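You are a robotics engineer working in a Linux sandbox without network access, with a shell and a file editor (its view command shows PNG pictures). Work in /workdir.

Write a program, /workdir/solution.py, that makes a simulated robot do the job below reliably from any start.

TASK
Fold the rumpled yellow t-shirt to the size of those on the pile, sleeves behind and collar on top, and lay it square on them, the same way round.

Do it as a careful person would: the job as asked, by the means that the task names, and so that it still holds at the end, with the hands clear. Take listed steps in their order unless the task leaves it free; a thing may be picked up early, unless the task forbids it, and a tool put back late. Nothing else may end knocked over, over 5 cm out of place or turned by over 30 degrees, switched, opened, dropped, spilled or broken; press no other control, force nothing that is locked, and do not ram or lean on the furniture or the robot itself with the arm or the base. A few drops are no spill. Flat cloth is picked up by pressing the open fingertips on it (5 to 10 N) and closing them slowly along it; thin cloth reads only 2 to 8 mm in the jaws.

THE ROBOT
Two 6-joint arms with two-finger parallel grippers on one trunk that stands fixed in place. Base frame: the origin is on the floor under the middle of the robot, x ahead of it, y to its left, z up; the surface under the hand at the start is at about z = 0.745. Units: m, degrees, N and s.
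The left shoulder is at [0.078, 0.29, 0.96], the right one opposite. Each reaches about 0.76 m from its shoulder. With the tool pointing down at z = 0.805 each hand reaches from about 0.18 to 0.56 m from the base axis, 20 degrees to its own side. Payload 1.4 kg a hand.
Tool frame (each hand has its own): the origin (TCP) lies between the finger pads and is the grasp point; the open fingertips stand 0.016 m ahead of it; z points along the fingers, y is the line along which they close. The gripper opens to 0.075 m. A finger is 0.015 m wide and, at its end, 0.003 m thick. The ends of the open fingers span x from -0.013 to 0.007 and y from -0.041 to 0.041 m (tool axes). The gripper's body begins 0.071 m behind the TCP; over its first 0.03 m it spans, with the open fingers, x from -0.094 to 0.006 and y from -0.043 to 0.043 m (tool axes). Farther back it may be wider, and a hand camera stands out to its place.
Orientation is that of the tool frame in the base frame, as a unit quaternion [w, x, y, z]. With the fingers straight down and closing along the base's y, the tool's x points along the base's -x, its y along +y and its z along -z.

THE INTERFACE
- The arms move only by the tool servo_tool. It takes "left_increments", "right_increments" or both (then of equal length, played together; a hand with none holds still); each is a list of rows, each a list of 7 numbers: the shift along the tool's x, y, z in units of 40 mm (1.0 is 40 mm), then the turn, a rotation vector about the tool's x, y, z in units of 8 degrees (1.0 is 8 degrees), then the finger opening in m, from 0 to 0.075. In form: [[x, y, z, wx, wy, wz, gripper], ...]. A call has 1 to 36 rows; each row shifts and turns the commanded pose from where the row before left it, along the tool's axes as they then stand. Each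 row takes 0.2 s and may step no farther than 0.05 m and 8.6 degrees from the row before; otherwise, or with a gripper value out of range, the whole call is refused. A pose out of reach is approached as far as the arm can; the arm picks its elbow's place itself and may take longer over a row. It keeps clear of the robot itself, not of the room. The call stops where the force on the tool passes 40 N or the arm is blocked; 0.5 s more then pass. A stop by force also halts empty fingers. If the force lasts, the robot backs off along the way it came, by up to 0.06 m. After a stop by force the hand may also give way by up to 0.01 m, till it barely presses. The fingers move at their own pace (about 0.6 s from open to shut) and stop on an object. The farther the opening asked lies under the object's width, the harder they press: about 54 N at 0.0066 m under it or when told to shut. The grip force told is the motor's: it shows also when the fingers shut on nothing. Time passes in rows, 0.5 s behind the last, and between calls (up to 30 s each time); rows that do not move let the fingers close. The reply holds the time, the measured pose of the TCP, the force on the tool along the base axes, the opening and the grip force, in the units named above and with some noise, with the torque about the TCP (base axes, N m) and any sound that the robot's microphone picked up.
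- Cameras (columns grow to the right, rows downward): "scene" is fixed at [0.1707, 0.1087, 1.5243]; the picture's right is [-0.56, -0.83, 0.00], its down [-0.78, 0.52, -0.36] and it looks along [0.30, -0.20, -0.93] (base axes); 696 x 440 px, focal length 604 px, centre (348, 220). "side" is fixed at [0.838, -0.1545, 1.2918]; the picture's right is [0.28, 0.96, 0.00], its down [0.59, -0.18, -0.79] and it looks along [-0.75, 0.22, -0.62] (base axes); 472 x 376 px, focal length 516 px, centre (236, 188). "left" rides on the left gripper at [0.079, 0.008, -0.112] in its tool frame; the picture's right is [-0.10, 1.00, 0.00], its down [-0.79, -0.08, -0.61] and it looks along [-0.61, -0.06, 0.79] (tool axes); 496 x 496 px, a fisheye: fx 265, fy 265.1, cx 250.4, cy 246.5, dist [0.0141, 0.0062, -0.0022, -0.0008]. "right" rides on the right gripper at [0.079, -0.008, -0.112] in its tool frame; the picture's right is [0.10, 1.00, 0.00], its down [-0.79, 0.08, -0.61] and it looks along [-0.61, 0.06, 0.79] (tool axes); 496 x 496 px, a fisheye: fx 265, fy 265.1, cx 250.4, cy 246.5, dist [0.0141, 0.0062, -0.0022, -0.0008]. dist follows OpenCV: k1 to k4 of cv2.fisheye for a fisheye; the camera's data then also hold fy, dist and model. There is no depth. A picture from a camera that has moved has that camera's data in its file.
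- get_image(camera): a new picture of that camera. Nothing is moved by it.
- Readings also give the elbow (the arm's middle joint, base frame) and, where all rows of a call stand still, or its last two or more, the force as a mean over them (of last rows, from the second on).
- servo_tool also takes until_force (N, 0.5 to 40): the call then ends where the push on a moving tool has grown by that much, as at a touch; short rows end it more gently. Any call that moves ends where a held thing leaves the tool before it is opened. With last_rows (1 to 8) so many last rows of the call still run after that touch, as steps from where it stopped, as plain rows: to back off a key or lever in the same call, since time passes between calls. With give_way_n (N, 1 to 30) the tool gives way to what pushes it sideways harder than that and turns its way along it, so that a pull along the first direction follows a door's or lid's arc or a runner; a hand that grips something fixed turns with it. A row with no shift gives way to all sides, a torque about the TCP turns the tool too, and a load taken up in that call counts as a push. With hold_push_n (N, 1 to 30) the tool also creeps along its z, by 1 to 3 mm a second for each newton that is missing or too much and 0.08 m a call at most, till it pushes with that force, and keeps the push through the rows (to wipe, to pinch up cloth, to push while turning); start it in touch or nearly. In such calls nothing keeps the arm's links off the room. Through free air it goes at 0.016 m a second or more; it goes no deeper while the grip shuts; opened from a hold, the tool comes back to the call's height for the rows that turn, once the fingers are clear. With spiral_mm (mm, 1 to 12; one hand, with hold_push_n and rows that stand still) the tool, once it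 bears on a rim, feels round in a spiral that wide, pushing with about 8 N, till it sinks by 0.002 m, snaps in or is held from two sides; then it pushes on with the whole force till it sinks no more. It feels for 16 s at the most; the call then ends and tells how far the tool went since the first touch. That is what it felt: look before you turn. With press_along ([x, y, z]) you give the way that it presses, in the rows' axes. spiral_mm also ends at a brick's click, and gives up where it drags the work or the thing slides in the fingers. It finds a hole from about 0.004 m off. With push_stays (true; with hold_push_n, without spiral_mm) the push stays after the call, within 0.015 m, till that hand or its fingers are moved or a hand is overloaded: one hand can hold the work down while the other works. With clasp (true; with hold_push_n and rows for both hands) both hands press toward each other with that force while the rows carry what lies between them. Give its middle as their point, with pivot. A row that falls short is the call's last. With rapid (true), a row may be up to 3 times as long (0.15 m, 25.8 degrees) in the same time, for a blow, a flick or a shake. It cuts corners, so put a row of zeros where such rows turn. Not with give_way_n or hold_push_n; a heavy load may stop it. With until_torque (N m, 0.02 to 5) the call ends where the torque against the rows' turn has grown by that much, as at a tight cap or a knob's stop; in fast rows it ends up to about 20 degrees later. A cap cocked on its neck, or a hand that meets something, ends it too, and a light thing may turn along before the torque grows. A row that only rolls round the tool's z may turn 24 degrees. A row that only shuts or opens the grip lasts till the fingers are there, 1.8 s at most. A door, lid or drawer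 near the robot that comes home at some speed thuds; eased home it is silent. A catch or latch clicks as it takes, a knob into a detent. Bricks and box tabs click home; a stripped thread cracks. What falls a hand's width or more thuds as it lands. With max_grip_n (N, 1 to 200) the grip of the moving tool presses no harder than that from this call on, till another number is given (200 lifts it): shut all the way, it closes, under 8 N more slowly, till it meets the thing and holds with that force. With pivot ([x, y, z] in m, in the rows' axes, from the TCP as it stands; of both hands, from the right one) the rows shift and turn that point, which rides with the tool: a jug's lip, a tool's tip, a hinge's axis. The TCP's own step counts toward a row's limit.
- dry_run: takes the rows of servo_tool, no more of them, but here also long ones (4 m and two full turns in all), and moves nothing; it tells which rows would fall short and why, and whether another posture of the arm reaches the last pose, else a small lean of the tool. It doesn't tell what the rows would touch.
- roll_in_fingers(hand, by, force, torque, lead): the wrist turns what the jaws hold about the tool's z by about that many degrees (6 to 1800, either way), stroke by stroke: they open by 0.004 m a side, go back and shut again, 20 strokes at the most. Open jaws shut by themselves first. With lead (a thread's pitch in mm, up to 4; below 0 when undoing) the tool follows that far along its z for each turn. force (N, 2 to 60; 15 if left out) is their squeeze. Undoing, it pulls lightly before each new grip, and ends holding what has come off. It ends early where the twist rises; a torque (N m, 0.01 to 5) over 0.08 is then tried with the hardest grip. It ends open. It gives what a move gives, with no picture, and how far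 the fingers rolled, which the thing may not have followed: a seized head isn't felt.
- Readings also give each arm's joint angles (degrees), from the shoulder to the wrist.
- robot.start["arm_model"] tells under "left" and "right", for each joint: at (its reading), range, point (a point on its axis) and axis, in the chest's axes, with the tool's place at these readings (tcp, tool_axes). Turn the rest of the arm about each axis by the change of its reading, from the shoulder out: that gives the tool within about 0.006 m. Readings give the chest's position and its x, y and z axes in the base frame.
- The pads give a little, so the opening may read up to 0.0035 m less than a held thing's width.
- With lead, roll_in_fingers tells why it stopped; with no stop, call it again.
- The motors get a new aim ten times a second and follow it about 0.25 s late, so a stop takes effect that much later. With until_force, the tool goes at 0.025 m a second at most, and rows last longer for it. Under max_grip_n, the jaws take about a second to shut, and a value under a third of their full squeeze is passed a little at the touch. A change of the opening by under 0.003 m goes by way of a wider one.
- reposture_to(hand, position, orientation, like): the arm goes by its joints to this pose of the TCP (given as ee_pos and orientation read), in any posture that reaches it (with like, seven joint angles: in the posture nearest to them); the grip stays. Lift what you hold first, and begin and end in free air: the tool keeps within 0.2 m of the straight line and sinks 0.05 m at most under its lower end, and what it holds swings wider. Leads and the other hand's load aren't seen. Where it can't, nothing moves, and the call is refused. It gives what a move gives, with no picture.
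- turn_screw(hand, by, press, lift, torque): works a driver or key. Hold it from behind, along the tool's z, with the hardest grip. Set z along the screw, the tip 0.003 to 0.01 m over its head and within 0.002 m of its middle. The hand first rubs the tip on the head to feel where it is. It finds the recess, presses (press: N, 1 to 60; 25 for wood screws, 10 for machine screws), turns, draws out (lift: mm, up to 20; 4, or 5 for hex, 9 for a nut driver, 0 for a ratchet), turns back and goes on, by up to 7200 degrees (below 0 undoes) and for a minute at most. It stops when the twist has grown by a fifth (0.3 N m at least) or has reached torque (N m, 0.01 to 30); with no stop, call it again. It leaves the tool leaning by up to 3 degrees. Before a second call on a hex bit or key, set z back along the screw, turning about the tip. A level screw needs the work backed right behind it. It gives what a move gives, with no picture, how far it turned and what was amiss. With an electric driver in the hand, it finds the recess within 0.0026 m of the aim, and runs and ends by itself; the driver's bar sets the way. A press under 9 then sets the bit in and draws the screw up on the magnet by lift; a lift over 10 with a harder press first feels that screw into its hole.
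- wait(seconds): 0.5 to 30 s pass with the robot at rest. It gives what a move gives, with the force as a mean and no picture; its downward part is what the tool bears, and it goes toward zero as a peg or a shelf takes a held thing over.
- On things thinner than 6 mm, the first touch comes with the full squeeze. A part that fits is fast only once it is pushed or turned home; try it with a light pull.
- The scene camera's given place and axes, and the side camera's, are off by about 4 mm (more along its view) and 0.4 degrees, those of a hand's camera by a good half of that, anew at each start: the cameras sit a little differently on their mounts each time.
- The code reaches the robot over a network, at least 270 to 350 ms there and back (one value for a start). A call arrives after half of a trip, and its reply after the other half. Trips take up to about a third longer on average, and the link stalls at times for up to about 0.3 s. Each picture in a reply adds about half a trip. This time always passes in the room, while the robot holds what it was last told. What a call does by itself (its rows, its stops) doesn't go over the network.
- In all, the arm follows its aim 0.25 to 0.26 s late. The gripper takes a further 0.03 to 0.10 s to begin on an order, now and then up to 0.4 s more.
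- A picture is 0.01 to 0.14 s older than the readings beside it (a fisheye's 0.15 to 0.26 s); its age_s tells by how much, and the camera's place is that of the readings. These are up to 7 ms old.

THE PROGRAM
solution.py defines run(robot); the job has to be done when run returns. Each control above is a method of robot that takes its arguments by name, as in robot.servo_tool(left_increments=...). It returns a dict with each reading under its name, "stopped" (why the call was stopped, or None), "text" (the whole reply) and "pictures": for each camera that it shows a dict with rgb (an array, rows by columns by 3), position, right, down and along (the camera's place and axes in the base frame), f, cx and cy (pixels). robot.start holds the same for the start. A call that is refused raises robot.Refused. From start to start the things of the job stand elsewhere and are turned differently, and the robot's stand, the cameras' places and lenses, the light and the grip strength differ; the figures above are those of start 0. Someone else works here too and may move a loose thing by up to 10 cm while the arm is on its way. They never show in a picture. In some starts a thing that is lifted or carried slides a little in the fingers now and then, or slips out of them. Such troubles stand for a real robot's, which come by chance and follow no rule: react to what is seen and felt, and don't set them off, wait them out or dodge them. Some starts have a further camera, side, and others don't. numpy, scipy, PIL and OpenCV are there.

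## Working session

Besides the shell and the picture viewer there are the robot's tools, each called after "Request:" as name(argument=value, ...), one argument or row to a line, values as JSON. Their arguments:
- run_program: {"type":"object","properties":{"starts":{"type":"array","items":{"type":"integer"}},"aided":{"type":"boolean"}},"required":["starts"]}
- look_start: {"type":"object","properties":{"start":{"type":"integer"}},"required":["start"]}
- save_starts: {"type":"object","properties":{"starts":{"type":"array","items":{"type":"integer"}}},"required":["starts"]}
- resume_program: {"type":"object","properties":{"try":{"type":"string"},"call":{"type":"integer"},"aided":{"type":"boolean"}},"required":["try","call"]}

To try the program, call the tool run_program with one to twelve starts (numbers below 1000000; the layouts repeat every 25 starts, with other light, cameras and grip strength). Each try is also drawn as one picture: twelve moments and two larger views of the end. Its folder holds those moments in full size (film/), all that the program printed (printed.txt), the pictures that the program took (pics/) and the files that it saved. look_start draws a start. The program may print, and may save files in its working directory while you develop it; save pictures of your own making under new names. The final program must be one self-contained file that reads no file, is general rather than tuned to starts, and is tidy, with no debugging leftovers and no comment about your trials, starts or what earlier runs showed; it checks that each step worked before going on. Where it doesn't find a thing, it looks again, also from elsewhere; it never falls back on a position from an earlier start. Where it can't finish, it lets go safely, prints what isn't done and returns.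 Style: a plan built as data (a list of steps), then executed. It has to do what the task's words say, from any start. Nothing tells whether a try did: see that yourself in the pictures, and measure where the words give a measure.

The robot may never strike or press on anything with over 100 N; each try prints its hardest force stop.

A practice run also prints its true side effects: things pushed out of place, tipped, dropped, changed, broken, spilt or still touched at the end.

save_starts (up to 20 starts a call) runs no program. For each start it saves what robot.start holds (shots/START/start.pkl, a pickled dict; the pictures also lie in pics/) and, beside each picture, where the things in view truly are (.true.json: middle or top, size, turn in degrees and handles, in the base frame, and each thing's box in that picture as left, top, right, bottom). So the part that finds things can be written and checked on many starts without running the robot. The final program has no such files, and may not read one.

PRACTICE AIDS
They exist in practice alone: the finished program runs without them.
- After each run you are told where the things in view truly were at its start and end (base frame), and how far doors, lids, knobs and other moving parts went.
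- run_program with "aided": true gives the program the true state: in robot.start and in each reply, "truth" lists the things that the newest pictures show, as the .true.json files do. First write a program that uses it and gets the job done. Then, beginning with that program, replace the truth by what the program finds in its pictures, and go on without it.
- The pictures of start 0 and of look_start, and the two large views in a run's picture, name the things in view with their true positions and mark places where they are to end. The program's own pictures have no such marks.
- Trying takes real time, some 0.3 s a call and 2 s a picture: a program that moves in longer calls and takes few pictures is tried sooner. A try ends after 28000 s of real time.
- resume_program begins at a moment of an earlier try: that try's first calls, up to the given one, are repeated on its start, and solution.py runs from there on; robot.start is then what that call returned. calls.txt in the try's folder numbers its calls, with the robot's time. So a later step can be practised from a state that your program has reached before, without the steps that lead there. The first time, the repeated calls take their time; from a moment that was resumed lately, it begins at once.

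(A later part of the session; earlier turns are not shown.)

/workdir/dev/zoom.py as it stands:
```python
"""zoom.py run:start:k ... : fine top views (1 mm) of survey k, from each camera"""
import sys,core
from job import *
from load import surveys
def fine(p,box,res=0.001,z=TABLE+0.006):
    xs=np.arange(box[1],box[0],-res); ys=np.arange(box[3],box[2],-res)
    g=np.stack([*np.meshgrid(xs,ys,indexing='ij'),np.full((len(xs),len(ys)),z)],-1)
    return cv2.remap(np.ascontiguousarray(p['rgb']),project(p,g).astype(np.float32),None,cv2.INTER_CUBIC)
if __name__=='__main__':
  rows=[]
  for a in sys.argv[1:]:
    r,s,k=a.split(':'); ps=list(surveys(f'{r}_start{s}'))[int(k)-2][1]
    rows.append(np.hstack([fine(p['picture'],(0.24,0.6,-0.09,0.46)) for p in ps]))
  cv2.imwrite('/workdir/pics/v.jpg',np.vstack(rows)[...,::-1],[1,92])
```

```bash
cd /workdir; cat dev/core.py
```

```text
from dataclasses import dataclass, replace
from itertools import combinations

import cv2
import numpy as np
from scipy import ndimage
from scipy.optimize import least_squares, minimize
from scipy.spatial.transform import Rotation
from dbg import log, save, keep, ST  #dbg

HANDS = ("left", "right")
TABLE = 0.745               # height of the table top
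TIP = 0.016                 # the fingertips stand this far ahead of the TCP
TOUCH = TABLE + TIP         # height of the TCP when the fingertips touch the table
UP = np.array([0.0, 0.0, 1.0])


# ---------------------------------------------------------------- geometry

def unit(v):
    return np.asarray(v, float) / (np.linalg.norm(v) + 1e-12)


def across(v):
    """The plane vector v, turned a quarter to the left."""
    return np.array([-v[1], v[0]])


def heading(v):
    return float(np.degrees(np.arctan2(v[1], v[0])))


def direction(degrees):
    return np.array([np.cos(np.radians(degrees)), np.sin(np.radians(degrees))])


def wrap(degrees, period=360.0):
    return (degrees + period / 2) % period - period / 2


def at(xy, z):
    return np.array([xy[0], xy[1], z], float)


def turn(rotvec):
    return cv2.Rodrigues(np.asarray(rotvec, float))[0]


def turn_between(a, b):
    """The rotation vector, in base axes, that takes orientation a to b."""
    return Rotation.from_matrix(b @ a.T).as_rotvec()


def slope_of(function, steps):
    """The function's Jacobian, by differences over such steps."""
    return lambda x: np.array([(function(x + e) - function(x - e)) / (2 * e.sum()) for e in np.diag(steps)]).T


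def tool(head=0.0, pitch=0.0, roll=0.0):
    """Fingers down, rolled about themselves, then pitched toward the heading."""
    angles = Rotation.from_euler("ZYZ", [head, -pitch, roll], degrees=True)
    return angles.as_matrix() @ np.diag([-1.0, 1.0, -1.0])


# ---------------------------------------------------------------- arms

class Arm:
    """One arm's kinematics, and how far its true pose lies from its readings."""

    JOINTS = [0, 1, 3, 4, 5, 6]
    MARGIN = np.radians([3, 3, 21, 2.5, 3, 4])
    # Spread of the unknown errors: joints, base tilt and shift, camera mount turn and shift.
    SPREAD = np.r_[[0.04] * 6, [0.006] * 2, [0.005] * 3, [0.004] * 3, [0.002] * 3]

    def __init__(self, name, start):
        model, chest = start["arm_model"][name], np.array([0.0, 0.0, 0.96])
        self.name = name
        self.zero = np.radians(model["at"])[self.JOINTS]
        limits = np.radians(model["range"])[self.JOINTS]
        self.low, self.high = limits[:, 0] + self.MARGIN, limits[:, 1] - self.MARGIN
        self.points = np.array(model["point"])[self.JOINTS] + chest
        self.axes = np.array([unit(a) for a in np.array(model["axis"])[self.JOINTS]])
        self.tcp = np.array(model["tcp"]) + chest
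        self.frame = Rotation.from_matrix(np.array(model["tool_axes"]).T).as_matrix()
        self.base = self.points[0, :2]
        self.errors, self.doubt = np.zeros(len(self.SPREAD)), np.diag(self.SPREAD ** 2)
        self.read(start)
        self.take_reading_as_command()
        self.grip = 0.075 if self.width > 0.02 else 0.0

    def read(self, reply):
        w, x, y, z = reply[f"{self.name}_orientation"]
        self.reading = (np.array(reply[f"{self.name}_ee_pos"]), Rotation.from_quat([x, y, z, w]).as_matrix())
        self.angles = np.radians(reply[f"{self.name}_joint angles"])[self.JOINTS]
        self.width = reply[f"{self.name}_gripper_width"]
        self.force = np.array(reply[f"{self.name}_contact_force"])

    def take_reading_as_command(self):
        self.command, self.goal = self.reading, self.angles.copy()

    def chain(self, q):
        """Position and axes of the tool, and points and axes of the joints, by the plain model."""
        rot, shift, points, axes = np.eye(3), np.zeros(3), [], []
        for point, axis, angle in zip(self.points, self.axes, q - self.zero):
            points.append(rot @ point + shift)
            axes.append(rot @ axis)
            rot = rot @ turn(axis * angle)
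            shift = points[-1] - rot @ point
        return rot @ self.tcp + shift, rot @ self.frame, np.array(points), np.array(axes)

    def true_chain(self, q):
        p, r, points, axes = self.chain(q + self.errors[:6])
        tilt = turn([*self.errors[6:8], 0.0])
        shift = self.points[0] - tilt @ self.points[0] + self.errors[8:11]
        return tilt @ p + shift, tilt @ r, points @ tilt.T + shift, axes @ tilt.T

    def pose(self):
        return self.true_chain(self.angles)[:2]

    def aim(self):
        return self.true_chain(self.goal)[:2]

    def bearing(self, p):
        return heading(np.asarray(p)[:2] - self.base)

    def reach(self, p):
        return float(np.linalg.norm(np.asarray(p)[:2] - self.base))

    def solve(self, p, r, q=None, rounds=25):
        """Joint readings that bring the tool to p, turned as nearly like r as the joints allow."""
        q = np.clip(self.goal if q is None else q, self.low, self.high)
        for _ in range(rounds):
            here, frame, points, axes = self.true_chain(q)
            weigh = np.diag([0.03, 0.012, 0.02]) @ frame.T
            miss = np.r_[p - here, weigh @ turn_between(frame, r)]
            jac = np.vstack([np.cross(axes, here - points).T, weigh @ axes.T])
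            free = np.ones(6, bool)
            for _ in range(3):
                j = jac * free
                step = np.linalg.solve(j.T @ j + 2e-5 * np.eye(6), j.T @ miss)
                stuck = (q <= self.low) & (step < 0) | (q >= self.high) & (step > 0)
                if not stuck.any():
                    break
                free &= ~stuck
            q = np.clip(q + step * min(1.0, 0.3 / (np.abs(step).max() + 1e-9)), self.low, self.high)
            if np.abs(step).max() < 5e-4:
                break
        return q

    def posture(self, p, r):
        """As solve, but starting from the posture that points the arm at p."""
        bearing = self.bearing(p)
        along = r[:, 2] @ at(direction(bearing), 0.0)
        level = tool(bearing, np.degrees(np.arctan2(along, -r[2, 2])))
        roll = np.arctan2(r[:, 0] @ level[:, 1], r[:, 0] @ level[:, 0])
        q = self.solve(p, level, np.array([np.radians(bearing) * self.axes[0][2], 0.6, 1.7, 0.7, 1.57, 0.0]), 12)
        q[5] += roll * np.sign(self.axes[5] @ self.frame[:, 2])
        return self.solve(p, r, q, 30)

    def true_camera(self, picture):
        """The hand camera's picture with its true place and axes."""
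        (p0, r0), (p, r) = self.reading, self.pose()
        rot = r @ turn(self.errors[11:14]) @ r0.T
        place = p + r @ (r0.T @ (picture["position"] - p0) + self.errors[14:17])
        return dict(picture, position=place, **{k: rot @ picture[k] for k in ("right", "down", "along")})

    def learn(self, place, correction, doubt):
        """Take in that the camera, thought to be at place, was found turned and shifted."""
        _, r, points, axes = self.true_chain(self.angles)
        eye = np.eye(3)

        def about(axis, point):
            return np.r_[axis, np.cross(axis, place - point)]

        def along(axis):
            return np.r_[0.0, 0.0, 0.0, axis]

        effect = np.array([about(a, p) for a, p in zip(axes, points)] + [about(a, points[0]) for a in eye[:2]]
                          + [along(a) for a in eye] + [about(a, place) for a in r.T] + [along(a) for a in r.T]).T
        expected = effect @ self.doubt @ effect.T + doubt
        surprise = correction @ np.linalg.solve(expected, correction)
        log('learn', self.name, np.degrees(correction[:3]).round(1), (correction[3:] * 1000).round(), round(surprise, 1))  #dbg
        if surprise > 45:
            return False
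        gain = self.doubt @ effect.T @ np.linalg.inv(expected)
        self.errors = self.errors + gain @ correction
        self.doubt = self.doubt - gain @ effect @ self.doubt
        return True


class Trouble(Exception):
    """A step went wrong; the hands may still hold something."""


@dataclass
class To:
    """Where one hand is to be at the end of a leg; what is None stays as it is."""
    p: object = None
    r: object = None
    grip: object = None


@dataclass
class Leg:
    """One straight piece of a movement of one hand or both."""
    hands: dict
    step: float = 0.04      # metres a row at most
    rows: int = 1           # rows at least


class Body:
    """Both arms: turns legs into rows, plays them and takes pictures."""

    def __init__(self, robot):
        self.robot = robot
        self.arms = {h: Arm(h, robot.start) for h in HANDS}
        self.time = robot.start["time_s"]
        self.adrift = set()

    def _postures(self, legs, hands):
        """For every row: each hand's joint angles and grip."""
        now = {h: (self.arms[h].goal, self.arms[h].grip) for h in hands}
        for leg in legs:
            tracks, count = {}, leg.rows
            for h in hands:
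                arm, (q, grip), to = self.arms[h], now[h], leg.hands.get(h, To())
                p, r = arm.true_chain(q)[:2]
                last = q
                if to.p is not None or to.r is not None:
                    last = arm.posture(p if to.p is None else np.asarray(to.p, float), r if to.r is None else to.r)
                end, frame = arm.true_chain(last)[:2]
                angle = max(np.linalg.norm(turn_between(r, frame)), abs(last - q)[4:].max())
                tracks[h] = (p, end, q, last, grip, grip if to.grip is None else to.grip)
                count = max(count, int(np.ceil(np.linalg.norm(end - p) / leg.step)),
                            int(np.ceil(np.degrees(angle) / max(8.0, 200 * leg.step))))
            for share in np.arange(1, count + 1) / count:
                for h, (p, end, q, last, grip, last_grip) in tracks.items():
                    between = q + share * (last - q)
                    frame = self.arms[h].true_chain(between)[1]
                    now[h] = (self.arms[h].solve(p + share * (end - p), frame, between), grip + share * (last_grip - grip))
                yield dict(now)

    def _rows(self, legs):
        """For every row and hand: the seven numbers, the pose then commanded, and the joint angles."""
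        hands = [h for h in HANDS if any(h in leg.hands for leg in legs)]
        pose = {h: self.arms[h].command for h in hands}
        rows = []
        for posture in self._postures(legs, hands):
            ends = {h: self.arms[h].chain(posture[h][0])[:2] for h in hands}
            swing = {h: turn_between(pose[h][1], ends[h][1]) for h in hands}
            parts = int(max(max(np.linalg.norm(ends[h][0] - pose[h][0]) / 0.148,
                                np.degrees(np.linalg.norm(swing[h])) / 25.5) for h in hands)) + 1
            shift = {h: (ends[h][0] - pose[h][0]) / parts for h in hands}
            for _ in range(parts):
                rows.append({})
                for h in hands:
                    p, r = pose[h]
                    numbers = [*(r.T @ shift[h] / 0.04), *(np.degrees(r.T @ swing[h]) / parts / 8),
                               min(max(posture[h][1], 0.0), 0.075)]
                    pose[h] = (p + shift[h], turn(swing[h] / parts) @ r)
                    rows[-1][h] = ([float(v) for v in numbers], pose[h], posture[h][0])
        return rows

    @staticmethod
    def _increments(rows):
        return {f"{h}_increments": [row[h][0] for row in rows] for h in rows[0]}

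    def falling_short(self, *legs):
        """The hands that would not get through these legs, for the trunk or the other arm."""
        rows = self._rows(legs)
        text = self.robot.dry_run(**self._increments(rows[:36]))["text"]
        ST['calls'] += 1; log(f"#{ST['calls']} dry", len(rows), text[:400].replace('\n', ' / ') if 'fall short' in text else 'ok')  #dbg
        return [h for h in HANDS if f"{h} hand would fall short" in text]

    def move(self, *legs):
        """Play the legs in as few calls as may be."""
        rows = self._rows(legs)
        for first in range(0, len(rows), 36):
            batch = rows[first:first + 36]
            increments = self._increments(batch)
            steps = np.vstack(list(increments.values()))
            rapid = np.linalg.norm(steps[:, :3], axis=1).max() > 1.24 or np.linalg.norm(steps[:, 3:6], axis=1).max() > 1.07
            reply = self.robot.servo_tool(**increments, rapid=bool(rapid))
            self._read(reply)
            for h, (numbers, command, goal) in batch[-1].items():
                self.arms[h].command, self.arms[h].goal, self.arms[h].grip = command, goal, numbers[6]
            keep(self, reply, batch)  #dbg
            if reply["stopped"] or "out of reach" in reply["text"]:
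                for h in batch[-1]:
                    self.arms[h].take_reading_as_command()
                    self.adrift.add(h)
                raise Trouble(reply["stopped"] or "a pose was out of reach")

    def _read(self, reply):
        self.time = reply["time_s"]
        for arm in self.arms.values():
            arm.read(reply)

    def settle(self):
        """After a call that was cut short the commanded pose is unknown: set it anew, in free air."""
        for h in sorted(self.adrift):
            arm = self.arms[h]
            arm.take_reading_as_command()
            x, y, z, w = Rotation.from_matrix(arm.command[1]).as_quat().tolist()
            try:
                self._read(self.robot.reposture_to(hand=h, position=arm.command[0].tolist(), orientation=[w, x, y, z]))
                ST['calls'] += 1; log(f"#{ST['calls']} reposture", h, ((arm.reading[0] - arm.command[0]) * 1000).round())  #dbg
            except self.robot.Refused as refusal:
                print(f"The {h} hand's pose was not set anew: {refusal}")
        self.adrift.clear()

    def picture(self, camera):
        reply = self.robot.get_image(camera=camera)
        picture = reply["pictures"][camera]
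        picture = self.arms[camera].true_camera(picture) if camera in self.arms else picture
        keep(self, reply, picture=picture, camera=camera)  #dbg
        return picture


# ---------------------------------------------------------------- the table seen from above

CELL = 0.002                        # metres a cell of the map
CORNER = np.array([0.86, 0.62])     # x and y of the map's first cell; rows run to -x, columns to -y
SHAPE = (380, 570)


def to_cell(xy):
    """Column and row on the map."""
    return ((CORNER - np.asarray(xy)[..., :2]) / CELL)[..., ::-1]


def to_table(cell):
    return CORNER - np.asarray(cell, float)[..., ::-1] * CELL


def cells_of(mask):
    """Table places of a mask's cells."""
    return CORNER - np.argwhere(mask) * CELL


def sample(image, cells):
    cells = np.asarray(cells, np.float32)
    flat = cells.reshape(-1, cells.shape[-2], 2)
    return cv2.remap(image, flat, None, cv2.INTER_LINEAR).reshape(cells.shape[:-1])


def disc(radius):
    size = 2 * int(round(radius / CELL)) + 1
    return cv2.getStructuringElement(cv2.MORPH_ELLIPSE, (size, size))


def morph(mask, operation, radius):
    return cv2.morphologyEx(mask.astype(np.uint8), operation, disc(radius)) > 0


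def largest(mask):
    labels, count = ndimage.label(mask)
    return labels == 1 + np.argmax(np.bincount(labels.ravel())[1:]) if count else mask


def project(picture, points):
    """Pixel places of points in the base frame."""
    axes = np.array([picture["right"], picture["down"], picture["along"]])
    x, y, z = np.moveaxis((points - picture["position"]) @ axes.T, -1, 0)
    if picture.get("model") == "fisheye":
        off = np.hypot(x, y) + 1e-9
        angle = np.arctan2(off, z)
        bent = angle * np.polyval([*picture["dist"][::-1], 1.0], angle ** 2)
        scale = np.where(angle < 1.05, bent / off, 1e4)
    else:
        scale = 1 / np.maximum(z, 1e-4)
    return np.stack([picture["cx"] + picture["f"] * x * scale,
                     picture["cy"] + picture.get("fy", picture["f"]) * y * scale], -1)


class View:
    """A picture laid onto the plane at height z, with its cells sorted by colour."""

    def __init__(self, picture, z=TABLE):
        self.picture, self.z = picture, z
        grid = to_table(np.stack(np.meshgrid(np.arange(SHAPE[1]), np.arange(SHAPE[0])), -1))
        grid = np.dstack([grid, np.full(SHAPE, z)])
        pixels = project(picture, grid).astype(np.float32)
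        self.rgb = cv2.remap(np.ascontiguousarray(picture["rgb"]), pixels, None, cv2.INTER_LINEAR)
        inside = ((pixels > 1) & (pixels < np.array(picture["rgb"].shape[1::-1]) - 2)).all(-1)
        rays = np.linalg.norm(grid - picture["position"], axis=-1)
        self.blur = rays ** 2 / (picture["position"][2] - z) / picture["f"]     # metres a pixel, at worst
        red, green, blue = np.moveaxis(cv2.GaussianBlur(self.rgb.astype(np.float32), (0, 0), 0.8) + 8, -1, 0)
        warm, golden = np.log(red / green), np.log(green / blue)
        tint = golden - 1.5 * warm
        woody = inside & (red > 70) & (warm > 0.05) & (warm < 0.55) & (golden > 0.2) & (abs(tint) < 0.32)
        woody = woody if woody.any() else np.ones(SHAPE, bool)
        tint -= np.median(tint[woody])
        self.light = np.log(red + green + blue)
        self.yellow = inside & (tint > 0.24) & (golden > 0.35) & (red > 36)
        self.wood = (inside & (abs(tint) < 0.17) & (golden > 0.6 * np.median(golden[woody]))
                     & (red > 0.4 * np.median(red[woody])))
        self.red = inside & (warm > 0.62) & (tint < -0.6) & (red > 45)
        self.blue = inside & (warm < -0.05) & (golden < -0.15)
        self.brown = inside & ~self.yellow & (warm > 0.05) & (golden > 0.12) & (red < 0.62 * np.median(red[woody]))
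        self.inside = inside

    def grain(self):
        """The wood's grain at even contrast, and where it is seen."""
        seen = morph(morph(self.wood, cv2.MORPH_CLOSE, CELL), cv2.MORPH_ERODE, 0.006).astype(np.float32)

        def smooth(image, sigma):
            return cv2.GaussianBlur(image * seen, (0, 0), sigma) / (cv2.GaussianBlur(seen, (0, 0), sigma) + 1e-3)

        detail = smooth(self.light, 1.0) - smooth(self.light, 5.0)
        return detail / np.sqrt(smooth(detail ** 2, 10.0) + 1e-4) * seen, seen > 0


def match_grain(view, reference, span):
    """The turn and shift of a camera that lay its view of the grain on the reference's, and their doubt."""
    (grain, seen), (wanted, known) = view.grain(), reference
    usable = np.argwhere(seen & known & (view.blur < 0.005))
    if len(usable) < 3000:
        return None
    rows, columns = usable[np.random.default_rng(0).choice(len(usable), 4000)].T
    place, values = view.picture["position"], grain[rows, columns]
    rays = np.c_[to_table(np.c_[columns, rows]), np.full(len(rows), TABLE)] - place
    pivot = place + 0.13 * view.picture["along"]

    def found(rot, shift, count=None):
        origin = (pivot + (place - pivot) @ np.swapaxes(rot, -1, -2) + shift)[..., None, :]
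        turned = rays[:count] @ np.swapaxes(rot, -1, -2)
        return sample(wanted, to_cell(origin + turned * (TABLE - origin[..., 2:]) / turned[..., 2:]))

    def misfit(x):
        return np.r_[found(turn(x[:3]), x[3:]) - values, x[3:] / 0.006]

    ticks = np.radians(np.arange(-span, span + 0.01, 0.7))
    turns = np.stack(np.meshgrid(ticks, ticks, ticks), -1).reshape(-1, 3)
    scores = np.concatenate([found(Rotation.from_rotvec(part).as_matrix(), 0.0, 500) @ values[:500]
                             for part in np.array_split(turns, len(turns) // 1000 + 1)])
    guesses = []
    for guess in turns[np.argsort(-scores)[:300]]:
        if len(guesses) < 8 and all(np.linalg.norm(guess - other) > np.radians(1.5) for other in guesses):
            guesses.append(guess)
    fits = [least_squares(misfit, np.r_[guess, 0, 0, 0], slope_of(misfit, [2e-3] * 3 + [1e-3] * 3),
                          x_scale=[1, 1, 1, 0.4, 0.4, 0.4], max_nfev=20) for guess in guesses]
    best = min(fits, key=lambda fit: fit.cost)
    agreement = np.corrcoef(found(turn(best.x[:3]), best.x[3:]), values)[0, 1]
    log('   grain', round(agreement, 2), len(usable), np.degrees(best.x[:3]).round(1), (best.x[3:] * 1000).round())  #dbg
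    if not agreement > 0.72:
        return None
    to_camera = np.eye(6)
    to_camera[3:, :3] = np.cross(np.eye(3), place - pivot).T
    doubt = np.linalg.inv(best.jac.T @ best.jac) * 4 + np.diag(np.r_[[0.0022] * 3, [0.0013] * 3] ** 2)
    return to_camera @ best.x, to_camera @ doubt @ to_camera.T


def moved(picture, correction):
    """The picture, with its camera turned and shifted."""
    axes = {k: turn(correction[:3]) @ picture[k] for k in ("right", "down", "along")}
    return dict(picture, position=picture["position"] + correction[3:], **axes)


def shirt_mask(views):
    """Cells that some view shows yellow and hardly any shows as bare table."""
    votes, against = np.zeros(SHAPE), np.zeros(SHAPE)
    for view in views:
        weight = 1 / np.maximum(view.blur, 0.0015) ** 2
        votes += weight * view.yellow
        against += weight * (view.wood | view.brown | view.red | view.blue)
    mask = morph(votes > 2.0 * against, cv2.MORPH_OPEN, 0.004)
    return ndimage.binary_fill_holes(largest(morph(mask, cv2.MORPH_CLOSE, 0.004)))
```

```bash
cd /workdir; cat dev/shirt.py; cat dev/dbg.py; cat dev/build.py
```

```text
from core import *

# Half the flat shirt's outline: (to the side of its middle, down from the top of the collar).
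HALF = np.array([(0.0, 0.010), (0.035, 0.008), (0.052, 0.0), (0.135, 0.040), (0.245, 0.106), (0.200, 0.184),
                 (0.160, 0.183), (0.160, 0.425), (0.0, 0.425)])
LENGTH = HALF[-1, 1]


def whole(half):
    return np.vstack([half, half[-2:0:-1] * [-1, 1]])


OUTLINE = whole(HALF)


@dataclass
class Frame:
    """Where a garment lies: the top of its collar, and the heading from hem to collar."""
    top: np.ndarray
    head: float

    @property
    def up(self):
        return direction(self.head)

    @property
    def left(self):
        return across(self.up)

    def place(self, side, down):
        return self.top + np.multiply.outer(side, self.left) - np.multiply.outer(down, self.up)

    def measure(self, xy):
        return (xy - self.top) @ self.left, (self.top - xy) @ self.up

    def patch(self, side, first, last):
        """The cells up to so far to either side, between two levels."""
        return fill(self.place(np.array([side, side, -side, -side]), np.array([first, last, last, first])))


def fill(polygon):
    canvas = np.zeros(SHAPE, np.uint8)
    cv2.fillPoly(canvas, [np.round(to_cell(polygon) * 16).astype(np.int32)], 1, shift=4)
    return canvas > 0


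def signed_distance(mask):
    inside = mask.astype(np.uint8)
    return CELL * (cv2.distanceTransform(1 - inside, cv2.DIST_L2, 5) - cv2.distanceTransform(inside, cv2.DIST_L2, 5))


def along_outline(polygon, gap=0.008):
    ends = np.roll(polygon, -1, 0)
    return np.vstack([np.linspace(a, b, max(int(np.linalg.norm(b - a) / gap), 1), endpoint=False) for a, b in zip(polygon, ends)])


def area(mask):
    return np.count_nonzero(mask) * CELL ** 2


def overlap(a, b):
    return np.count_nonzero(a & b) / max(np.count_nonzero(a | b), 1)


def fit_outline(mask, outline, heads=range(0, 360, 30)):
    """An outline laid on the mask: the share that they have in common, and its frame."""
    distance, rim, middle = signed_distance(mask), along_outline(outline), cells_of(mask).mean(0)

    def misfit(x):
        return sample(distance, to_cell(Frame(x[:2], x[2]).place(*rim.T)))

    fits = []
    for head in heads:
        x = least_squares(misfit, np.r_[middle + outline[:, 1].max() / 2 * direction(head), head],
                          slope_of(misfit, [0.002, 0.002, 0.5]), loss="cauchy", f_scale=0.008,
                          x_scale=[1, 1, 250], max_nfev=25).x
        frame = Frame(x[:2], wrap(x[2]))
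        fits.append((overlap(fill(frame.place(*outline.T)), mask), frame))
    return max(fits, key=lambda fit: fit[0])


def folded_outline(width, length):
    """The outline of a shirt folded to this size."""
    side = width / 2
    return whole(np.array([*HALF[:3], (side, np.interp(side, *HALF[2:4].T)), (side, length), (0.0, length)]))


@dataclass
class Package:
    """A folded shirt as measured."""
    frame: Frame
    size: tuple         # width and length
    share: float        # of the area that it has in common with a neat outline of that size
    jut: float          # how far anything sticks out of that size


def fit_package(mask, guess, size):
    """Measure a folded shirt that lies about so and has about this size."""
    distance, points = signed_distance(mask), along_outline(folded_outline(*size)) / size

    def misfit(x):
        return sample(distance, to_cell(Frame(x[:2], x[2]).place(*(points * x[3:]).T)))

    top = cells_of(mask).mean(0) + size[1] / 2 * guess.up
    x = least_squares(misfit, np.r_[top, guess.head, size], slope_of(misfit, [0.002, 0.002, 0.5, 0.002, 0.002]),
                      loss="soft_l1", f_scale=0.004, x_scale=[1, 1, 250, 1, 1], max_nfev=30).x
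    frame, (width, length) = Frame(x[:2], wrap(x[2])), x[3:]
    side, down = frame.measure(cells_of(mask))
    jut = max(abs(side).max() - width / 2, -down.min(), down.max() - length)
    return Package(frame, (width, length), overlap(mask, fill(frame.place(*folded_outline(width, length).T))), jut)


def fit_pile(views, outline, heads=range(0, 360, 90)):
    """The outline laid over what shows red and off what shows bare: the share that agrees, and its frame."""
    red = largest(morph(np.any([view.red for view in views], 0), cv2.MORPH_OPEN, 0.004))
    if area(red) < 0.01:
        return 0.0, None
    bare = np.any([view.wood | view.blue for view in views], 0)
    evidence = cv2.GaussianBlur(red.astype(np.float32) - bare, (0, 0), 1.5)
    home = Frame(np.array([0.5, 0.0]), 0.0)
    points = np.transpose(home.measure(cells_of(fill(home.place(*outline.T)))))[::3]
    middle, axis = cells_of(red).mean(0), cv2.minAreaRect(cells_of(red).astype(np.float32))[2]

    def frame(x):
        return Frame(x[:2] + points[:, 1].mean() * direction(x[2]), wrap(x[2]))

    fits = []
    for head in heads:
        x = np.r_[middle, axis + head]
        fits.append(minimize(lambda v: -sample(evidence, to_cell(frame(v).place(*points.T))).mean(), x, method="Nelder-Mead",
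                             options=dict(initial_simplex=np.vstack([x, x + np.diag([0.01, 0.01, 5.0])]), maxfev=120)))
    log('   pile fits', [(round(-f.fun, 3), round(wrap(f.x[2]))) for f in fits])  #dbg
    # The neckline is a faint sign, so in a near tie the collar is taken to lie away from the robot.
    best = min(fits, key=lambda fit: fit.fun - 0.01 * direction(fit.x[2])[0])
    return -best.fun, frame(best.x)


CENTRE = np.array([0.0, 0.2])


def cut(polygon, normal, offset):
    """The part of a polygon on the near side of a line."""
    beyond, kept = polygon @ normal - offset, []
    for a, b, from_a, from_b in zip(polygon, np.roll(polygon, -1, 0), beyond, np.roll(beyond, -1)):
        if from_a <= 0:
            kept.append(a)
        if from_a * from_b < 0:
            kept.append(a + (b - a) * from_a / (from_a - from_b))
    return np.array(kept).reshape(-1, 2)


@dataclass
class Lie:
    """A shirt that lies flat but for one fold: all beyond a line is turned over."""
    frame: Frame
    way: float          # heading of the line's normal, in the shirt's own measures
    offset: float       # from the shirt's centre to the line

    def _line(self):
        normal = direction(self.way)
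        return normal, self.offset + CENTRE @ normal

    def beyond(self, points):
        normal, offset = self._line()
        return points @ normal - offset

    def place(self, points):
        shift = 2 * np.multiply.outer(np.maximum(self.beyond(points), 0.0), direction(self.way))
        return self.frame.place(*(points - shift).T)

    def parts(self):
        normal, offset = self._line()
        return [self.place(part) for part in (cut(OUTLINE, normal, offset), cut(OUTLINE, -normal, -offset)) if len(part) > 2]

    def shape(self, shrink=1):
        canvas = np.zeros((SHAPE[0] // shrink, SHAPE[1] // shrink), np.uint8)
        for part in self.parts():
            cv2.fillPoly(canvas, [np.round(to_cell(part) * 16 / shrink).astype(np.int32)], 1, shift=4)
        return canvas > 0

    def single(self, point):
        """Whether this point of the shirt lies neither on nor under another part of it."""
        twin = point - 2 * self.beyond(point) * direction(self.way)
        return cv2.pointPolygonTest(OUTLINE.astype(np.float32), tuple(map(float, twin)), True) < -0.01


def fit_folded(mask):
    """The once-folded shirt that best explains the mask, after the share that they have in common."""
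    coarse, middle, count = mask[::2, ::2], cells_of(mask).mean(0), np.count_nonzero(mask)
    heads, guesses = np.arange(0, 360, 10), []
    turns = np.array([[direction(-h), across(direction(-h))] for h in heads])
    home = Frame(np.array([0.7, 0.05]), 0.0)
    for way in range(0, 360, 15):
        for offset in np.arange(0.0, 0.26, 0.025):
            points = CORNER - np.argwhere(Lie(home, way, offset).shape(5)) * 5 * CELL
            centre, size = points.mean(0), 25 * len(points) * 0.93
            placed = middle + np.einsum("hij,pj->hpi", turns, points[::3] - centre)
            common = sample(mask.astype(np.float32), to_cell(placed)).mean(1) * size
            best = np.argmax(common)
            guesses.append((common[best] / (size + count - common[best]),
                            [*(middle + turns[best] @ (home.top - centre)), heads[best], way, offset]))
    guesses.sort(key=lambda guess: -guess[0])

    def lie(x):
        return Lie(Frame(np.array(x[:2]), wrap(x[2])), x[3], x[4])

    seeds, fits = [], []
    for _, x in guesses:
        marks = lie(x).place(OUTLINE)
        if len(seeds) < 10 and all(np.abs(marks - other).max() > 0.07 for other in seeds):
            seeds.append(marks)
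            simplex = np.vstack([x, x + np.diag([0.012, 0.012, 4.0, 7.0, 0.012])])
            fit = minimize(lambda v: -overlap(lie(v).shape(2), coarse), x, method="Nelder-Mead",
                           options=dict(initial_simplex=simplex, maxfev=160))
            fits.append((-fit.fun, lie(fit.x)))
    return max(fits, key=lambda fit: fit[0])


@dataclass
class Edge:
    """A place on the cloth's outline, and the way from there into the cloth."""
    xy: np.ndarray
    inward: np.ndarray


def around(cells, xy, radius):
    return cells[np.linalg.norm(cells - xy, axis=1) < radius]


def tip_near(mask, guess, inward, radius=0.075):
    """The cloth's outermost place near the guess; None if it has no free end there."""
    cells = around(cells_of(mask), guess, radius)
    if len(cells) < 60:
        return None
    depth = (cells - guess) @ inward
    tip = cells[depth < depth.min() + 0.005].mean(0) - 0.003 * inward
    return Edge(tip, inward) if np.linalg.norm(tip - guess) < radius - 0.015 else None


def tips(mask):
    """The cloth's outermost places, all round."""
    cells, found = cells_of(mask), []
    for head in range(0, 360, 10):
        tip = cells[np.argmax(cells @ direction(head))]
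        if all(np.linalg.norm(tip - other.xy) > 0.03 for other in found):
            found.append(Edge(tip, unit(around(cells, tip, 0.05).mean(0) - tip)))
    return found


def free_ends(mask, lie):
    """The hem's corners and the cuffs that lie free, by name and side."""
    model, ends = cells_of(lie.shape()), {}
    for name, (side, down), slack in (("hem", HALF[7], 0.035), ("cuff", 0.65 * HALF[4] + 0.35 * HALF[5], 0.06)):
        for sign in (1, -1):
            point = np.array([sign * side, down])
            guess = lie.place(point)
            near = around(model, guess, 0.05)
            if len(near) * CELL ** 2 < 0.0062 and (lie.single(point) or abs(lie.beyond(point)) < slack):
                tip = tip_near(mask, guess, unit(near.mean(0) - guess), 0.04 + slack)
                if tip:
                    ends[name, sign] = tip
    return ends


def hem_corners(mask, a, b):
    """The hem's corners near these places, left and right as seen toward the collar; none if they aren't a hem's."""
    cells = around(cells_of(mask), (a + b) / 2, 0.12)
    if len(cells) < 1000:
        return []
    up = across(unit(b - a))
    if (cells.mean(0) - (a + b) / 2) @ up < 0:
        a, b, up = b, a, -up
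    corners = [tip_near(mask, xy, unit(up - sign * across(up))) for xy, sign in ((a, 1), (b, -1))]
    return corners if all(corners) and 0.21 < np.linalg.norm(corners[0].xy - corners[1].xy) < 0.37 else []


def rim(mask, start, way):
    """The cloth's last place along a line."""
    cells = cells_of(mask) - start
    along = cells[abs(cells @ across(way)) < 0.005] @ way
    if not len(along):
        raise Trouble("an edge of the shirt is not where it should be")
    return start + along.max() * way


def print_mask(views):
    """Dark patches wholly within the yellow, from the view that shows most of them."""
    patches = [morph(view.brown & ndimage.binary_fill_holes(view.yellow), cv2.MORPH_OPEN, 0.004) for view in views]
    return max(patches, key=np.count_nonzero)
import time,pickle,os,re
import numpy as np,cv2
T0=time.time(); ST={'t':0,'n':0,'truth':None,'calls':0,'on':os.getcwd().startswith('/workdir/runs')}
def log(*a):
    if ST['on']:
        with open('log.txt','a') as f: print(*a,file=f)
    elif ST.get('verbose',True): print(*a)
def start_number():
    m=re.search(r'start(\d+)',os.getcwd()); return int(m.group(1)) if m else 0
def save(name,rgb):
    ST['n']+=1
    if ST['on']: cv2.imwrite(f'd{ST["n"]:03d}_{name}.jpg',np.ascontiguousarray(rgb[...,::-1]),[1,92])
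    log('saved',ST['n'],name)
def keep(body,reply,plan=None,picture=None,camera=None):
    ST['calls']+=1
    for t in reply.get('truth',[]) or []:
        if 'yellow' in t['name']: ST['truth']=t
        if 'red' in t['name']: ST['pile']=t
    if plan is not None:
        s=f"#{ST['calls']} [{time.time()-T0:.0f}s cpu{time.process_time():.1f} t={reply['time_s']}] n={len(plan)}"
        for h in plan[-1]:
            a=body.arms[h]; p=a.pose()[0]
            s+=f" | {h[0]} {p.round(3).tolist()} e{((p-a.aim()[0])*1000).round().astype(int).tolist()} F{a.force.round().astype(int).tolist()} w{a.width*1000:.1f}"
        log(s)
        ex=[x for x in reply['text'].split('\n') if not x.startswith(('left_','right_','time_s','chest','left joints','right joints','stops so far'))]
        if ex: log('   TXT',ex)
    else:
        if ST['on']: pickle.dump(dict(camera=camera,picture=picture,truth=ST['truth'],angles={h:a.angles for h,a in body.arms.items()},errors={h:a.errors for h,a in body.arms.items()},width={h:a.width for h,a in body.arms.items()}),open(f"p{ST['calls']:03d}.pkl",'wb'))
        log(f"#{ST['calls']} pic {camera}")
def truth():
    t=ST['truth']
    if t: log('   truth',t['own_corners'],'neck',t['neck'],'open',t['lies_open'],'top',t['top_z'])
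    return t

def restore(body_cls,robot,src,call):
    b=body_cls.__new__(body_cls); b.robot=robot
    b.arms,ST['truth'],ST['pile']=pickle.load(open(f'/workdir/runs/{src}/s{call:03d}.pkl','rb')); ST['calls']=call
    return b

def draw(views, mask=None, marks=()):
    from core import SHAPE,morph,to_cell
    num = np.zeros(SHAPE+(3,), np.float32); den = np.zeros(SHAPE, np.float32)+1e-9
    for v in views:
        w = ((0.001/np.maximum(v.blur, 0.001))**4*v.inside*np.where(morph(v.yellow|v.wood|v.red, cv2.MORPH_CLOSE, 0.016), 1, 1e-4)).astype(np.float32)
        num += w[..., None]*v.rgb; den += w
    im = (num/den[..., None]).astype(np.uint8)
    if mask is not None:
        cv2.drawContours(im, cv2.findContours(morph(mask,cv2.MORPH_DILATE,0.002).astype(np.uint8), cv2.RETR_EXTERNAL, cv2.CHAIN_APPROX_NONE)[0], -1, (0, 255, 255), 1)
    t = ST['truth']
    if t:
        for i, c in enumerate(t['own_corners']+[t['neck']]):
            cv2.circle(im, tuple(int(v) for v in to_cell(c)), 2, [(255,0,0),(255,0,0),(0,0,255),(0,0,255),(255,0,255)][i], -1)
    for m in marks: cv2.drawMarker(im, tuple(int(v) for v in to_cell(m)), (0,255,0), cv2.MARKER_CROSS, 9)
    return im
def peek(job,name,cams=('side',)):
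    for cam in cams:
        if cam in job.body.robot.start['pictures'] or cam!='side': save(name+'_'+cam, job.body.picture(cam)['rgb'])
    truth()
def state(job):
    """everything needed to go on from this call"""
    if ST['on']:
        d={k:v for k,v in vars(job).items() if k not in('body','arms','move','views','package')}
        d['arms']={h:vars(a) for h,a in job.arms.items()}; d['time']=job.body.time; d['pics']=[(v.picture,v.z) for v in job.views or []]
        d['frame']=job.frame and (job.frame.top,job.frame.head); d['pile']=job.pile and (job.pile.top,job.pile.head)
        pickle.dump((d,ST['truth'],ST.get('pile')),open(f"j{ST['calls']:03d}.pkl",'wb')); log('STATE',ST['calls'])
def revive(job_cls,robot,src,call):
    import core,shirt
    d,ST['truth'],ST['pile']=pickle.load(open(f'/workdir/runs/{src}/j{call:03d}.pkl','rb')); ST['calls']=call
    b=core.Body.__new__(core.Body); b.robot=robot; b.adrift=set(); b.time=d.pop('time'); b.arms={}
    for h,v in d.pop('arms').items():
        b.arms[h]=core.Arm.__new__(core.Arm); vars(b.arms[h]).update(v)
    j=job_cls.__new__(job_cls); j.views=[core.View(*p) for p in d.pop('pics')]; vars(j).update(d)
    j.frame=j.frame and shirt.Frame(*j.frame); j.pile=j.pile and shirt.Frame(*j.pile)
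    j.body=b; j.arms=b.arms; j.move=b.move
    return j
"""build.py clean | debug [python lines to append]"""
import sys,re,os
os.chdir('/workdir/dev')
mode=sys.argv[1]; out=[]
HEAD=open('head.txt').read() if os.path.exists('head.txt') else ''
for name in ('core','shirt','job'):
    for line in open(name+'.py').read().split('\n'):
        if re.match(r'from (core|shirt) import \*',line): continue
        if mode=='clean':
            if line.endswith('#dbg'): continue
            m=re.match(r'( *).*#clean: (.*)',line)
            if m: line=m.group(1)+m.group(2)
        out.append(line)
    out.append('')
text=re.sub(r'\n{4,}','\n\n\n','\n'.join(out)).rstrip()+'\n'
if mode=='debug':
    src=open('dbg.py').read().replace('from core import SHAPE,morph,to_cell','SHAPE,morph,to_cell=(G[k] for k in ("SHAPE","morph","to_cell"))')
    text=f"import sys,types\ndbg=sys.modules['dbg']=types.ModuleType('dbg'); dbg.G=globals(); exec({src!r},dbg.__dict__)\n"+text+'\n'.join(sys.argv[2:])+'\n'
else:
    text=HEAD+text
    assert not re.search(r'dbg|ST\[|ST\.|\blog\(\'',text)
compile(text,'solution.py','exec')
open('/workdir/solution.py','w').write(text); print(mode,len(text.split('\n')),'lines')
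```

```bash
cd /workdir; sed -n 350,452p dev/job.py; cat dev/fin.py dev/surv.py dev/lg.sh dev/sh.py
```

```text
            return {}
        flat, frame = fit_outline(self.mask, OUTLINE)
        share, lie = max((flat + 0.03, Lie(frame, 0.0, 1.0)), fit_folded(self.mask), key=lambda fit: fit[0])
        ends = free_ends(self.mask, lie) if share > 0.86 else {}
        if flat > 0.84 and abs(wrap(lie.frame.head - frame.head)) < 20:
            ends = {**free_ends(self.mask, Lie(frame, 0.0, 1.0)), **ends}
        log('   fit', round(share, 2), round(area(self.mask), 3), round(lie.frame.head), round(lie.way), round(lie.offset, 2), {k: e.xy.round(3).tolist() for k, e in ends.items()}, round(area(print_mask(self.views)) * 1e4))  #dbg
        return ends

    def known_moves(self, ends):
        """The moves that the ends which could be told apart allow."""
        if ("hem", 1) in ends and ("hem", -1) in ends:
            yield from self.hem_moves(hem_corners(self.mask, ends["hem", 1].xy, ends["hem", -1].xy), self.face_up())
        if ("cuff", 1) in ends and ("cuff", -1) in ends:
            yield from self.pair_moves("cuffs", ends["cuff", 1], ends["cuff", -1])
        sides = [(ends["hem", sign], ends["cuff", sign]) for sign in (1, -1) if ("hem", sign) in ends and ("cuff", sign) in ends]
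        # Laid down by the right hand, the hem comes to lie where both hands can take it.
        for hand in HANDS[::-1]:
            for hem, cuff in sides:
                yield from (move for move in self.pair_moves("side", hem, cuff) if move[1][hand].edge is hem)

    def blind_moves(self, outer):
        """Two-handed moves by the outline alone: what hung lowest in the last move is mostly a true corner."""
        cells = cells_of(self.mask)
        if len(self.put_down) == 2:
            a, b = self.put_down.values()
            apex = max(outer, key=lambda tip: abs((tip.xy - a) @ across(b - a)))
            held = [max(outer, key=lambda tip: tip.xy @ way) for way in (a - b, b - a)]
            for end in sorted(held, key=lambda tip: len(around(cells, tip.xy, 0.05))):
                yield from self.pair_moves("apex", apex, end)
        elif self.put_down:
            a, b = max(combinations(outer, 2), key=lambda pair: np.linalg.norm(pair[0].xy - pair[1].xy))
            log('   string', round(np.linalg.norm(a.xy - b.xy), 3))  #dbg
            if np.linalg.norm(a.xy - b.xy) > 0.39:
                yield from self.pair_moves("ends", a, b)

    def unfolding_moves(self):
        """What could be done with the shirt as it lies, by name and grips, the most useful first."""
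        last, outer, ends = self.moves[-1], tips(self.mask), {}
        if last == "aside" or last == "away" and area(self.mask) > 0.1 and self.moves[-3:] != ["away"] * 3:
            yield from self.hem_moves(hem_corners(self.mask, *self.put_down.values()), last == "aside" or self.face_up())
        if "string" in self.moves[-12:] or len(self.moves) < 12:
            ends = self.free_ends()
            known = list(self.known_moves(ends))
            yield from (move for move in known if move[0] != last)
            if self.moves[-3:] != ["apex"] * 3:
                yield from self.blind_moves(outer)
            yield from (move for move in known if move[0] == last)
        middle = cells_of(self.mask).mean(0)
        origin = np.mean(list(self.put_down.values()) or [middle], 0)
        outer.sort(key=lambda tip: -np.linalg.norm(tip.xy - origin))
        heap = np.linalg.norm(outer[0].xy - middle) < 0.11
        for hand in HANDS:
            for tip in [*ends.values(), *outer[:10]]:
                on_pile = fill(self.pile.place(*FOLDED.T))[tuple(to_cell(tip.xy + 0.02 * tip.inward).astype(int)[::-1])]
                yield "string", {hand: end_grip(tip, 0.036 if heap else 0.03, PILE_TOP if on_pile else TABLE)}

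    def string_out(self, hand):
        """Shake the shirt out from the one hand that holds it, and draw it out along the table."""
        other, shift = HANDS[hand == "left"], self.room()
        top, end = np.array([0.52, -0.08 + shift]), np.array([0.32, 0.42 + shift] if hand == "left" else [0.38, 0.15])
        high = {hand: To(at(top, 1.28), tool(self.arms[hand].bearing(top), 88))}
        r, way = tool(self.arms[hand].bearing(end) * 0.5, 5), unit(end - top)
        self.carry(Leg({hand: To(self.arms[hand].pose()[0] + 0.10 * UP), other: ASIDE[other]}, 0.07), Leg(high, 0.07),
                   *shake(high, 0.08), Leg({hand: tips_at(r, end - 0.05 * way, TABLE + 0.07)}, 0.06),
                   Leg({hand: tips_at(r, end, TABLE + 0.02)}))
        self.move(*release_legs({hand: (r, end, way)}, TABLE + 0.02, 0.012, 0.05))
        self.put_down = {hand: end}
        return "string"

    def span(self):
        return float(np.linalg.norm(fingertips(self.arms["left"]) - fingertips(self.arms["right"])))

    def held(self, line, width, z):
        return {h: hanging(self.arms[h], xy, z) for h, xy in line.ends(width).items()}

    def stretch(self, line, z):
        """Lift the shirt and draw the hands apart till it holds them back; the width that it has between them."""
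        legs = [Leg({h: To(self.arms[h].pose()[0] + 0.08 * UP) for h in HANDS}, 0.06)]
        for width in np.arange(max(self.span() + 0.035, 0.2), 0.60, 0.04):
            self.carry(*legs, Leg(self.held(line, width, z), 0.07))
            legs, short = [], width - self.span()
            log('   stretch', round(width, 3), round(short, 3))  #dbg
            if short > 0.02:
                return min(self.span() - 0.25 * short, 0.50)
        return 0.50

    def lay(self, name):
        """Shake the shirt out between both hands, and lay it down; the name of the move that it has become."""
        middle = Line((0.47, 0.13))
        width = self.stretch(middle, 1.24)
        if width < 0.23:
            self.move(Leg({"right": To(grip=0.05)}, rows=2))
            return self.string_out("left")
        if name in ("away", "aside") and width > HEM_SPAN + 0.05:
            name = "ends"
        lay, level = self.course(name, width), TABLE + np.interp(width, [0.35, 0.42], [0.42, 0.37])
        log('   LAY', name, round(width, 3))  #dbg
        ends = lay.end.ends(width - 0.012)
        back = across(direction(lay.end.head))
        back *= np.sign(back @ np.subtract(lay.hang.middle, lay.end.middle))
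        inward = {h: unit(back - s * direction(lay.end.head)) for h, s in SIDE.items()}
        axes = {h: best_tool(self.arms[h], ends[h] - 0.02 * back, (head,), 10) for h, head in zip(HANDS, lay.heads)}
"""fin.py run start...: flat, corners, strip, package, end of each try"""
import sys,os,pickle,re,glob
from job import *
from zoom import fine
run=sys.argv[1]; rows=[]; N=int(os.environ.get('N',320))
def view(d,k,c,half,z,pile=None):
    p=pickle.load(open(f'{d}/p{k:03d}.pkl','rb')); box=(c[0]-half,c[0]+half,c[1]-half,c[1]+half); res=2*half/N
    im=cv2.resize(fine(p['picture'],box,res,z),(N,N))
    px=lambda q:(int((box[3]-q[1])/res),int((box[1]-q[0])/res))
    if pile:
        for q in pile.place(*(BOX*PILE_SIZE).T): cv2.drawMarker(im,px(q),(0,255,255),cv2.MARKER_CROSS,9)
    cv2.putText(im,f"{d.split('start')[-1]}:{k}",(3,14),0,0.45,(0,255,0),1); return im
for s in sys.argv[2:]:
    d=f'/workdir/runs/{run}_start{s}'; L=open(d+'/log.txt').read()
    def before(step,cam):
        i=L.rfind('STEP '+step); m=re.findall(r'#(\d+) pic '+cam,L[:i]) if i>=0 else []
        return int(m[-1]) if m else None
    def after(step,cam):
        i=L.rfind('STEP '+step); m=re.findall(r'#(\d+) pic '+cam,L[i:]) if i>=0 else []
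        return int(m[0]) if m else None
    pile=re.findall(r'pile [\d.]+ Frame\(top=array\(\[ *([-\d.]+) *, *([-\d.]+) *\]\), head=np.float64\(([-\d.]+)',L)
    ims=[(before("fold the hem's",'left'),(0.44,0.1),0.27,0.75),(after("fold the hem's",'left'),(0.44,0.1),0.27,0.75),(before('fold the hem up','left') or after('fold the sleeves','left'),(0.44,0.1),0.27,0.755),(after('fold the hem up','left'),(0.35,0.13),0.16,0.765)]
    if pile:
        x,y,h=map(float,pile[-1]); c=np.array([x,y])-0.112*direction(h)
        i=L.rfind('STEP check'); ks=re.findall(r'#(\d+) pic right',L[i:]) if i>0 else []
        ims+=[(int(k),c,0.16,0.802,Frame(np.array([x,y]),h)) for k in ks[-2:]]
    if os.environ.get('END'): ims=ims[4:]
    row=[view(d,*a) if a[0] else np.zeros((N,N,3),np.uint8) for a in ims]
    rows.append(np.hstack(row+[np.zeros((N,N,3),np.uint8)]*((2 if os.environ.get('END') else 6)-len(row))))
if os.environ.get('END'):
    k=int(os.environ['END']); rows+=[np.zeros_like(rows[0])]*(-len(rows)%k); rows=[np.hstack(rows[i:i+k]) for i in range(0,len(rows),k)]
cv2.imwrite('/workdir/pics/v.jpg',np.vstack(rows)[...,::-1],[1,92])
"""surv.py run starts... : one row of surveys per start"""
import sys,glob,cv2,numpy as np,os
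run=sys.argv[1]; sel=os.environ.get('SEL','*'); last=int(os.environ.get('LAST',99)); sc=float(os.environ.get('SC',1.0))
dirs=[f'/workdir/runs/{run}_start{s}' for s in sys.argv[2:]] or sorted(glob.glob(f'/workdir/runs/{run}_*'))
box=eval(os.environ.get('BOX','(70,370,40,410)'))
rows=[]
for d in dirs:
    ims=[]
    for f in sorted(glob.glob(d+f'/d{sel}.jpg'))[-last:]:
        im=cv2.imread(f)
        if im.shape[:2]==(380,570): im=im[box[0]:box[1],box[2]:box[3]]
        else: im=cv2.resize(im,(box[3]-box[2],box[1]-box[0]),interpolation=cv2.INTER_AREA)
        im=cv2.resize(im,None,fx=sc,fy=sc,interpolation=cv2.INTER_AREA if sc<1 else cv2.INTER_CUBIC)
        lab=d.split('start')[-1]+' '+os.path.basename(f)[1:-4]
        cv2.putText(im,lab,(3,14),0,0.45,(0,0,0),3); cv2.putText(im,lab,(3,14),0,0.45,(0,255,0),1)
        ims.append(im)
    if ims: rows.append(ims)
cols=int(os.environ.get('COLS',0))
if cols:
    flat=[i for r in rows for i in r]; rows=[flat[i:i+cols] for i in range(0,len(flat),cols)]
n=max(map(len,rows))
cv2.imwrite('/workdir/pics/v.jpg',np.vstack([np.hstack(r+[np.zeros_like(r[0])]*(n-len(r))) for r in rows]),[1,90])
#!/bin/bash
run=$1; shift
for s in "$@"; do echo "=== $s"; grep -E "MOVE\?|LAY|fit |flat |TROUBLE|TXT|string|REPINCH|saved|END|half|PKG|  side |chest|bulges" runs/${run}_start$s/log.txt | grep -v STEP | sed -e 's/np.float64//g' -e 's/Package(frame=//' -e 's/ {[^}]*(hem[^}]*}//' -e 's/ {[^}]*(cuff[^}]*}//' -e 's/saved \([0-9]*\) \(.*\)/[\1]/' -e 's/Frame(top=array//' -e 's/\(\.[0-9][0-9][0-9]\)[0-9]*/\1/g' -e "s/'//g" | cut -c1-${W:-150} | tr '\n' ' ' | sed -e 's/ \[\([0-9]*\)\] /\n[\1] /g' -e 's/  */ /g'; echo; done
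"""sh.py run_start [pattern]: tile the saved pictures"""
import sys,glob,cv2,os,re
from mont import tile
fs=[f for d in sys.argv[1].split(',') for f in sorted(glob.glob(f'/workdir/runs/{d}/d*.jpg')) if re.search(sys.argv[2] if len(sys.argv)>2 else '',f)]
ims=[]
for f in fs:
    im=cv2.imread(f); cv2.putText(im,os.path.basename(f)[1:-4],(4,18),0,0.6,(0,255,0),2); ims.append(im)
W=int(os.environ.get('W',470))
cv2.imwrite('/workdir/pics/v.jpg',tile(ims,int(os.environ.get('COLS',4)),W,int(W*0.8)),[1,90]); print(len(ims))
```

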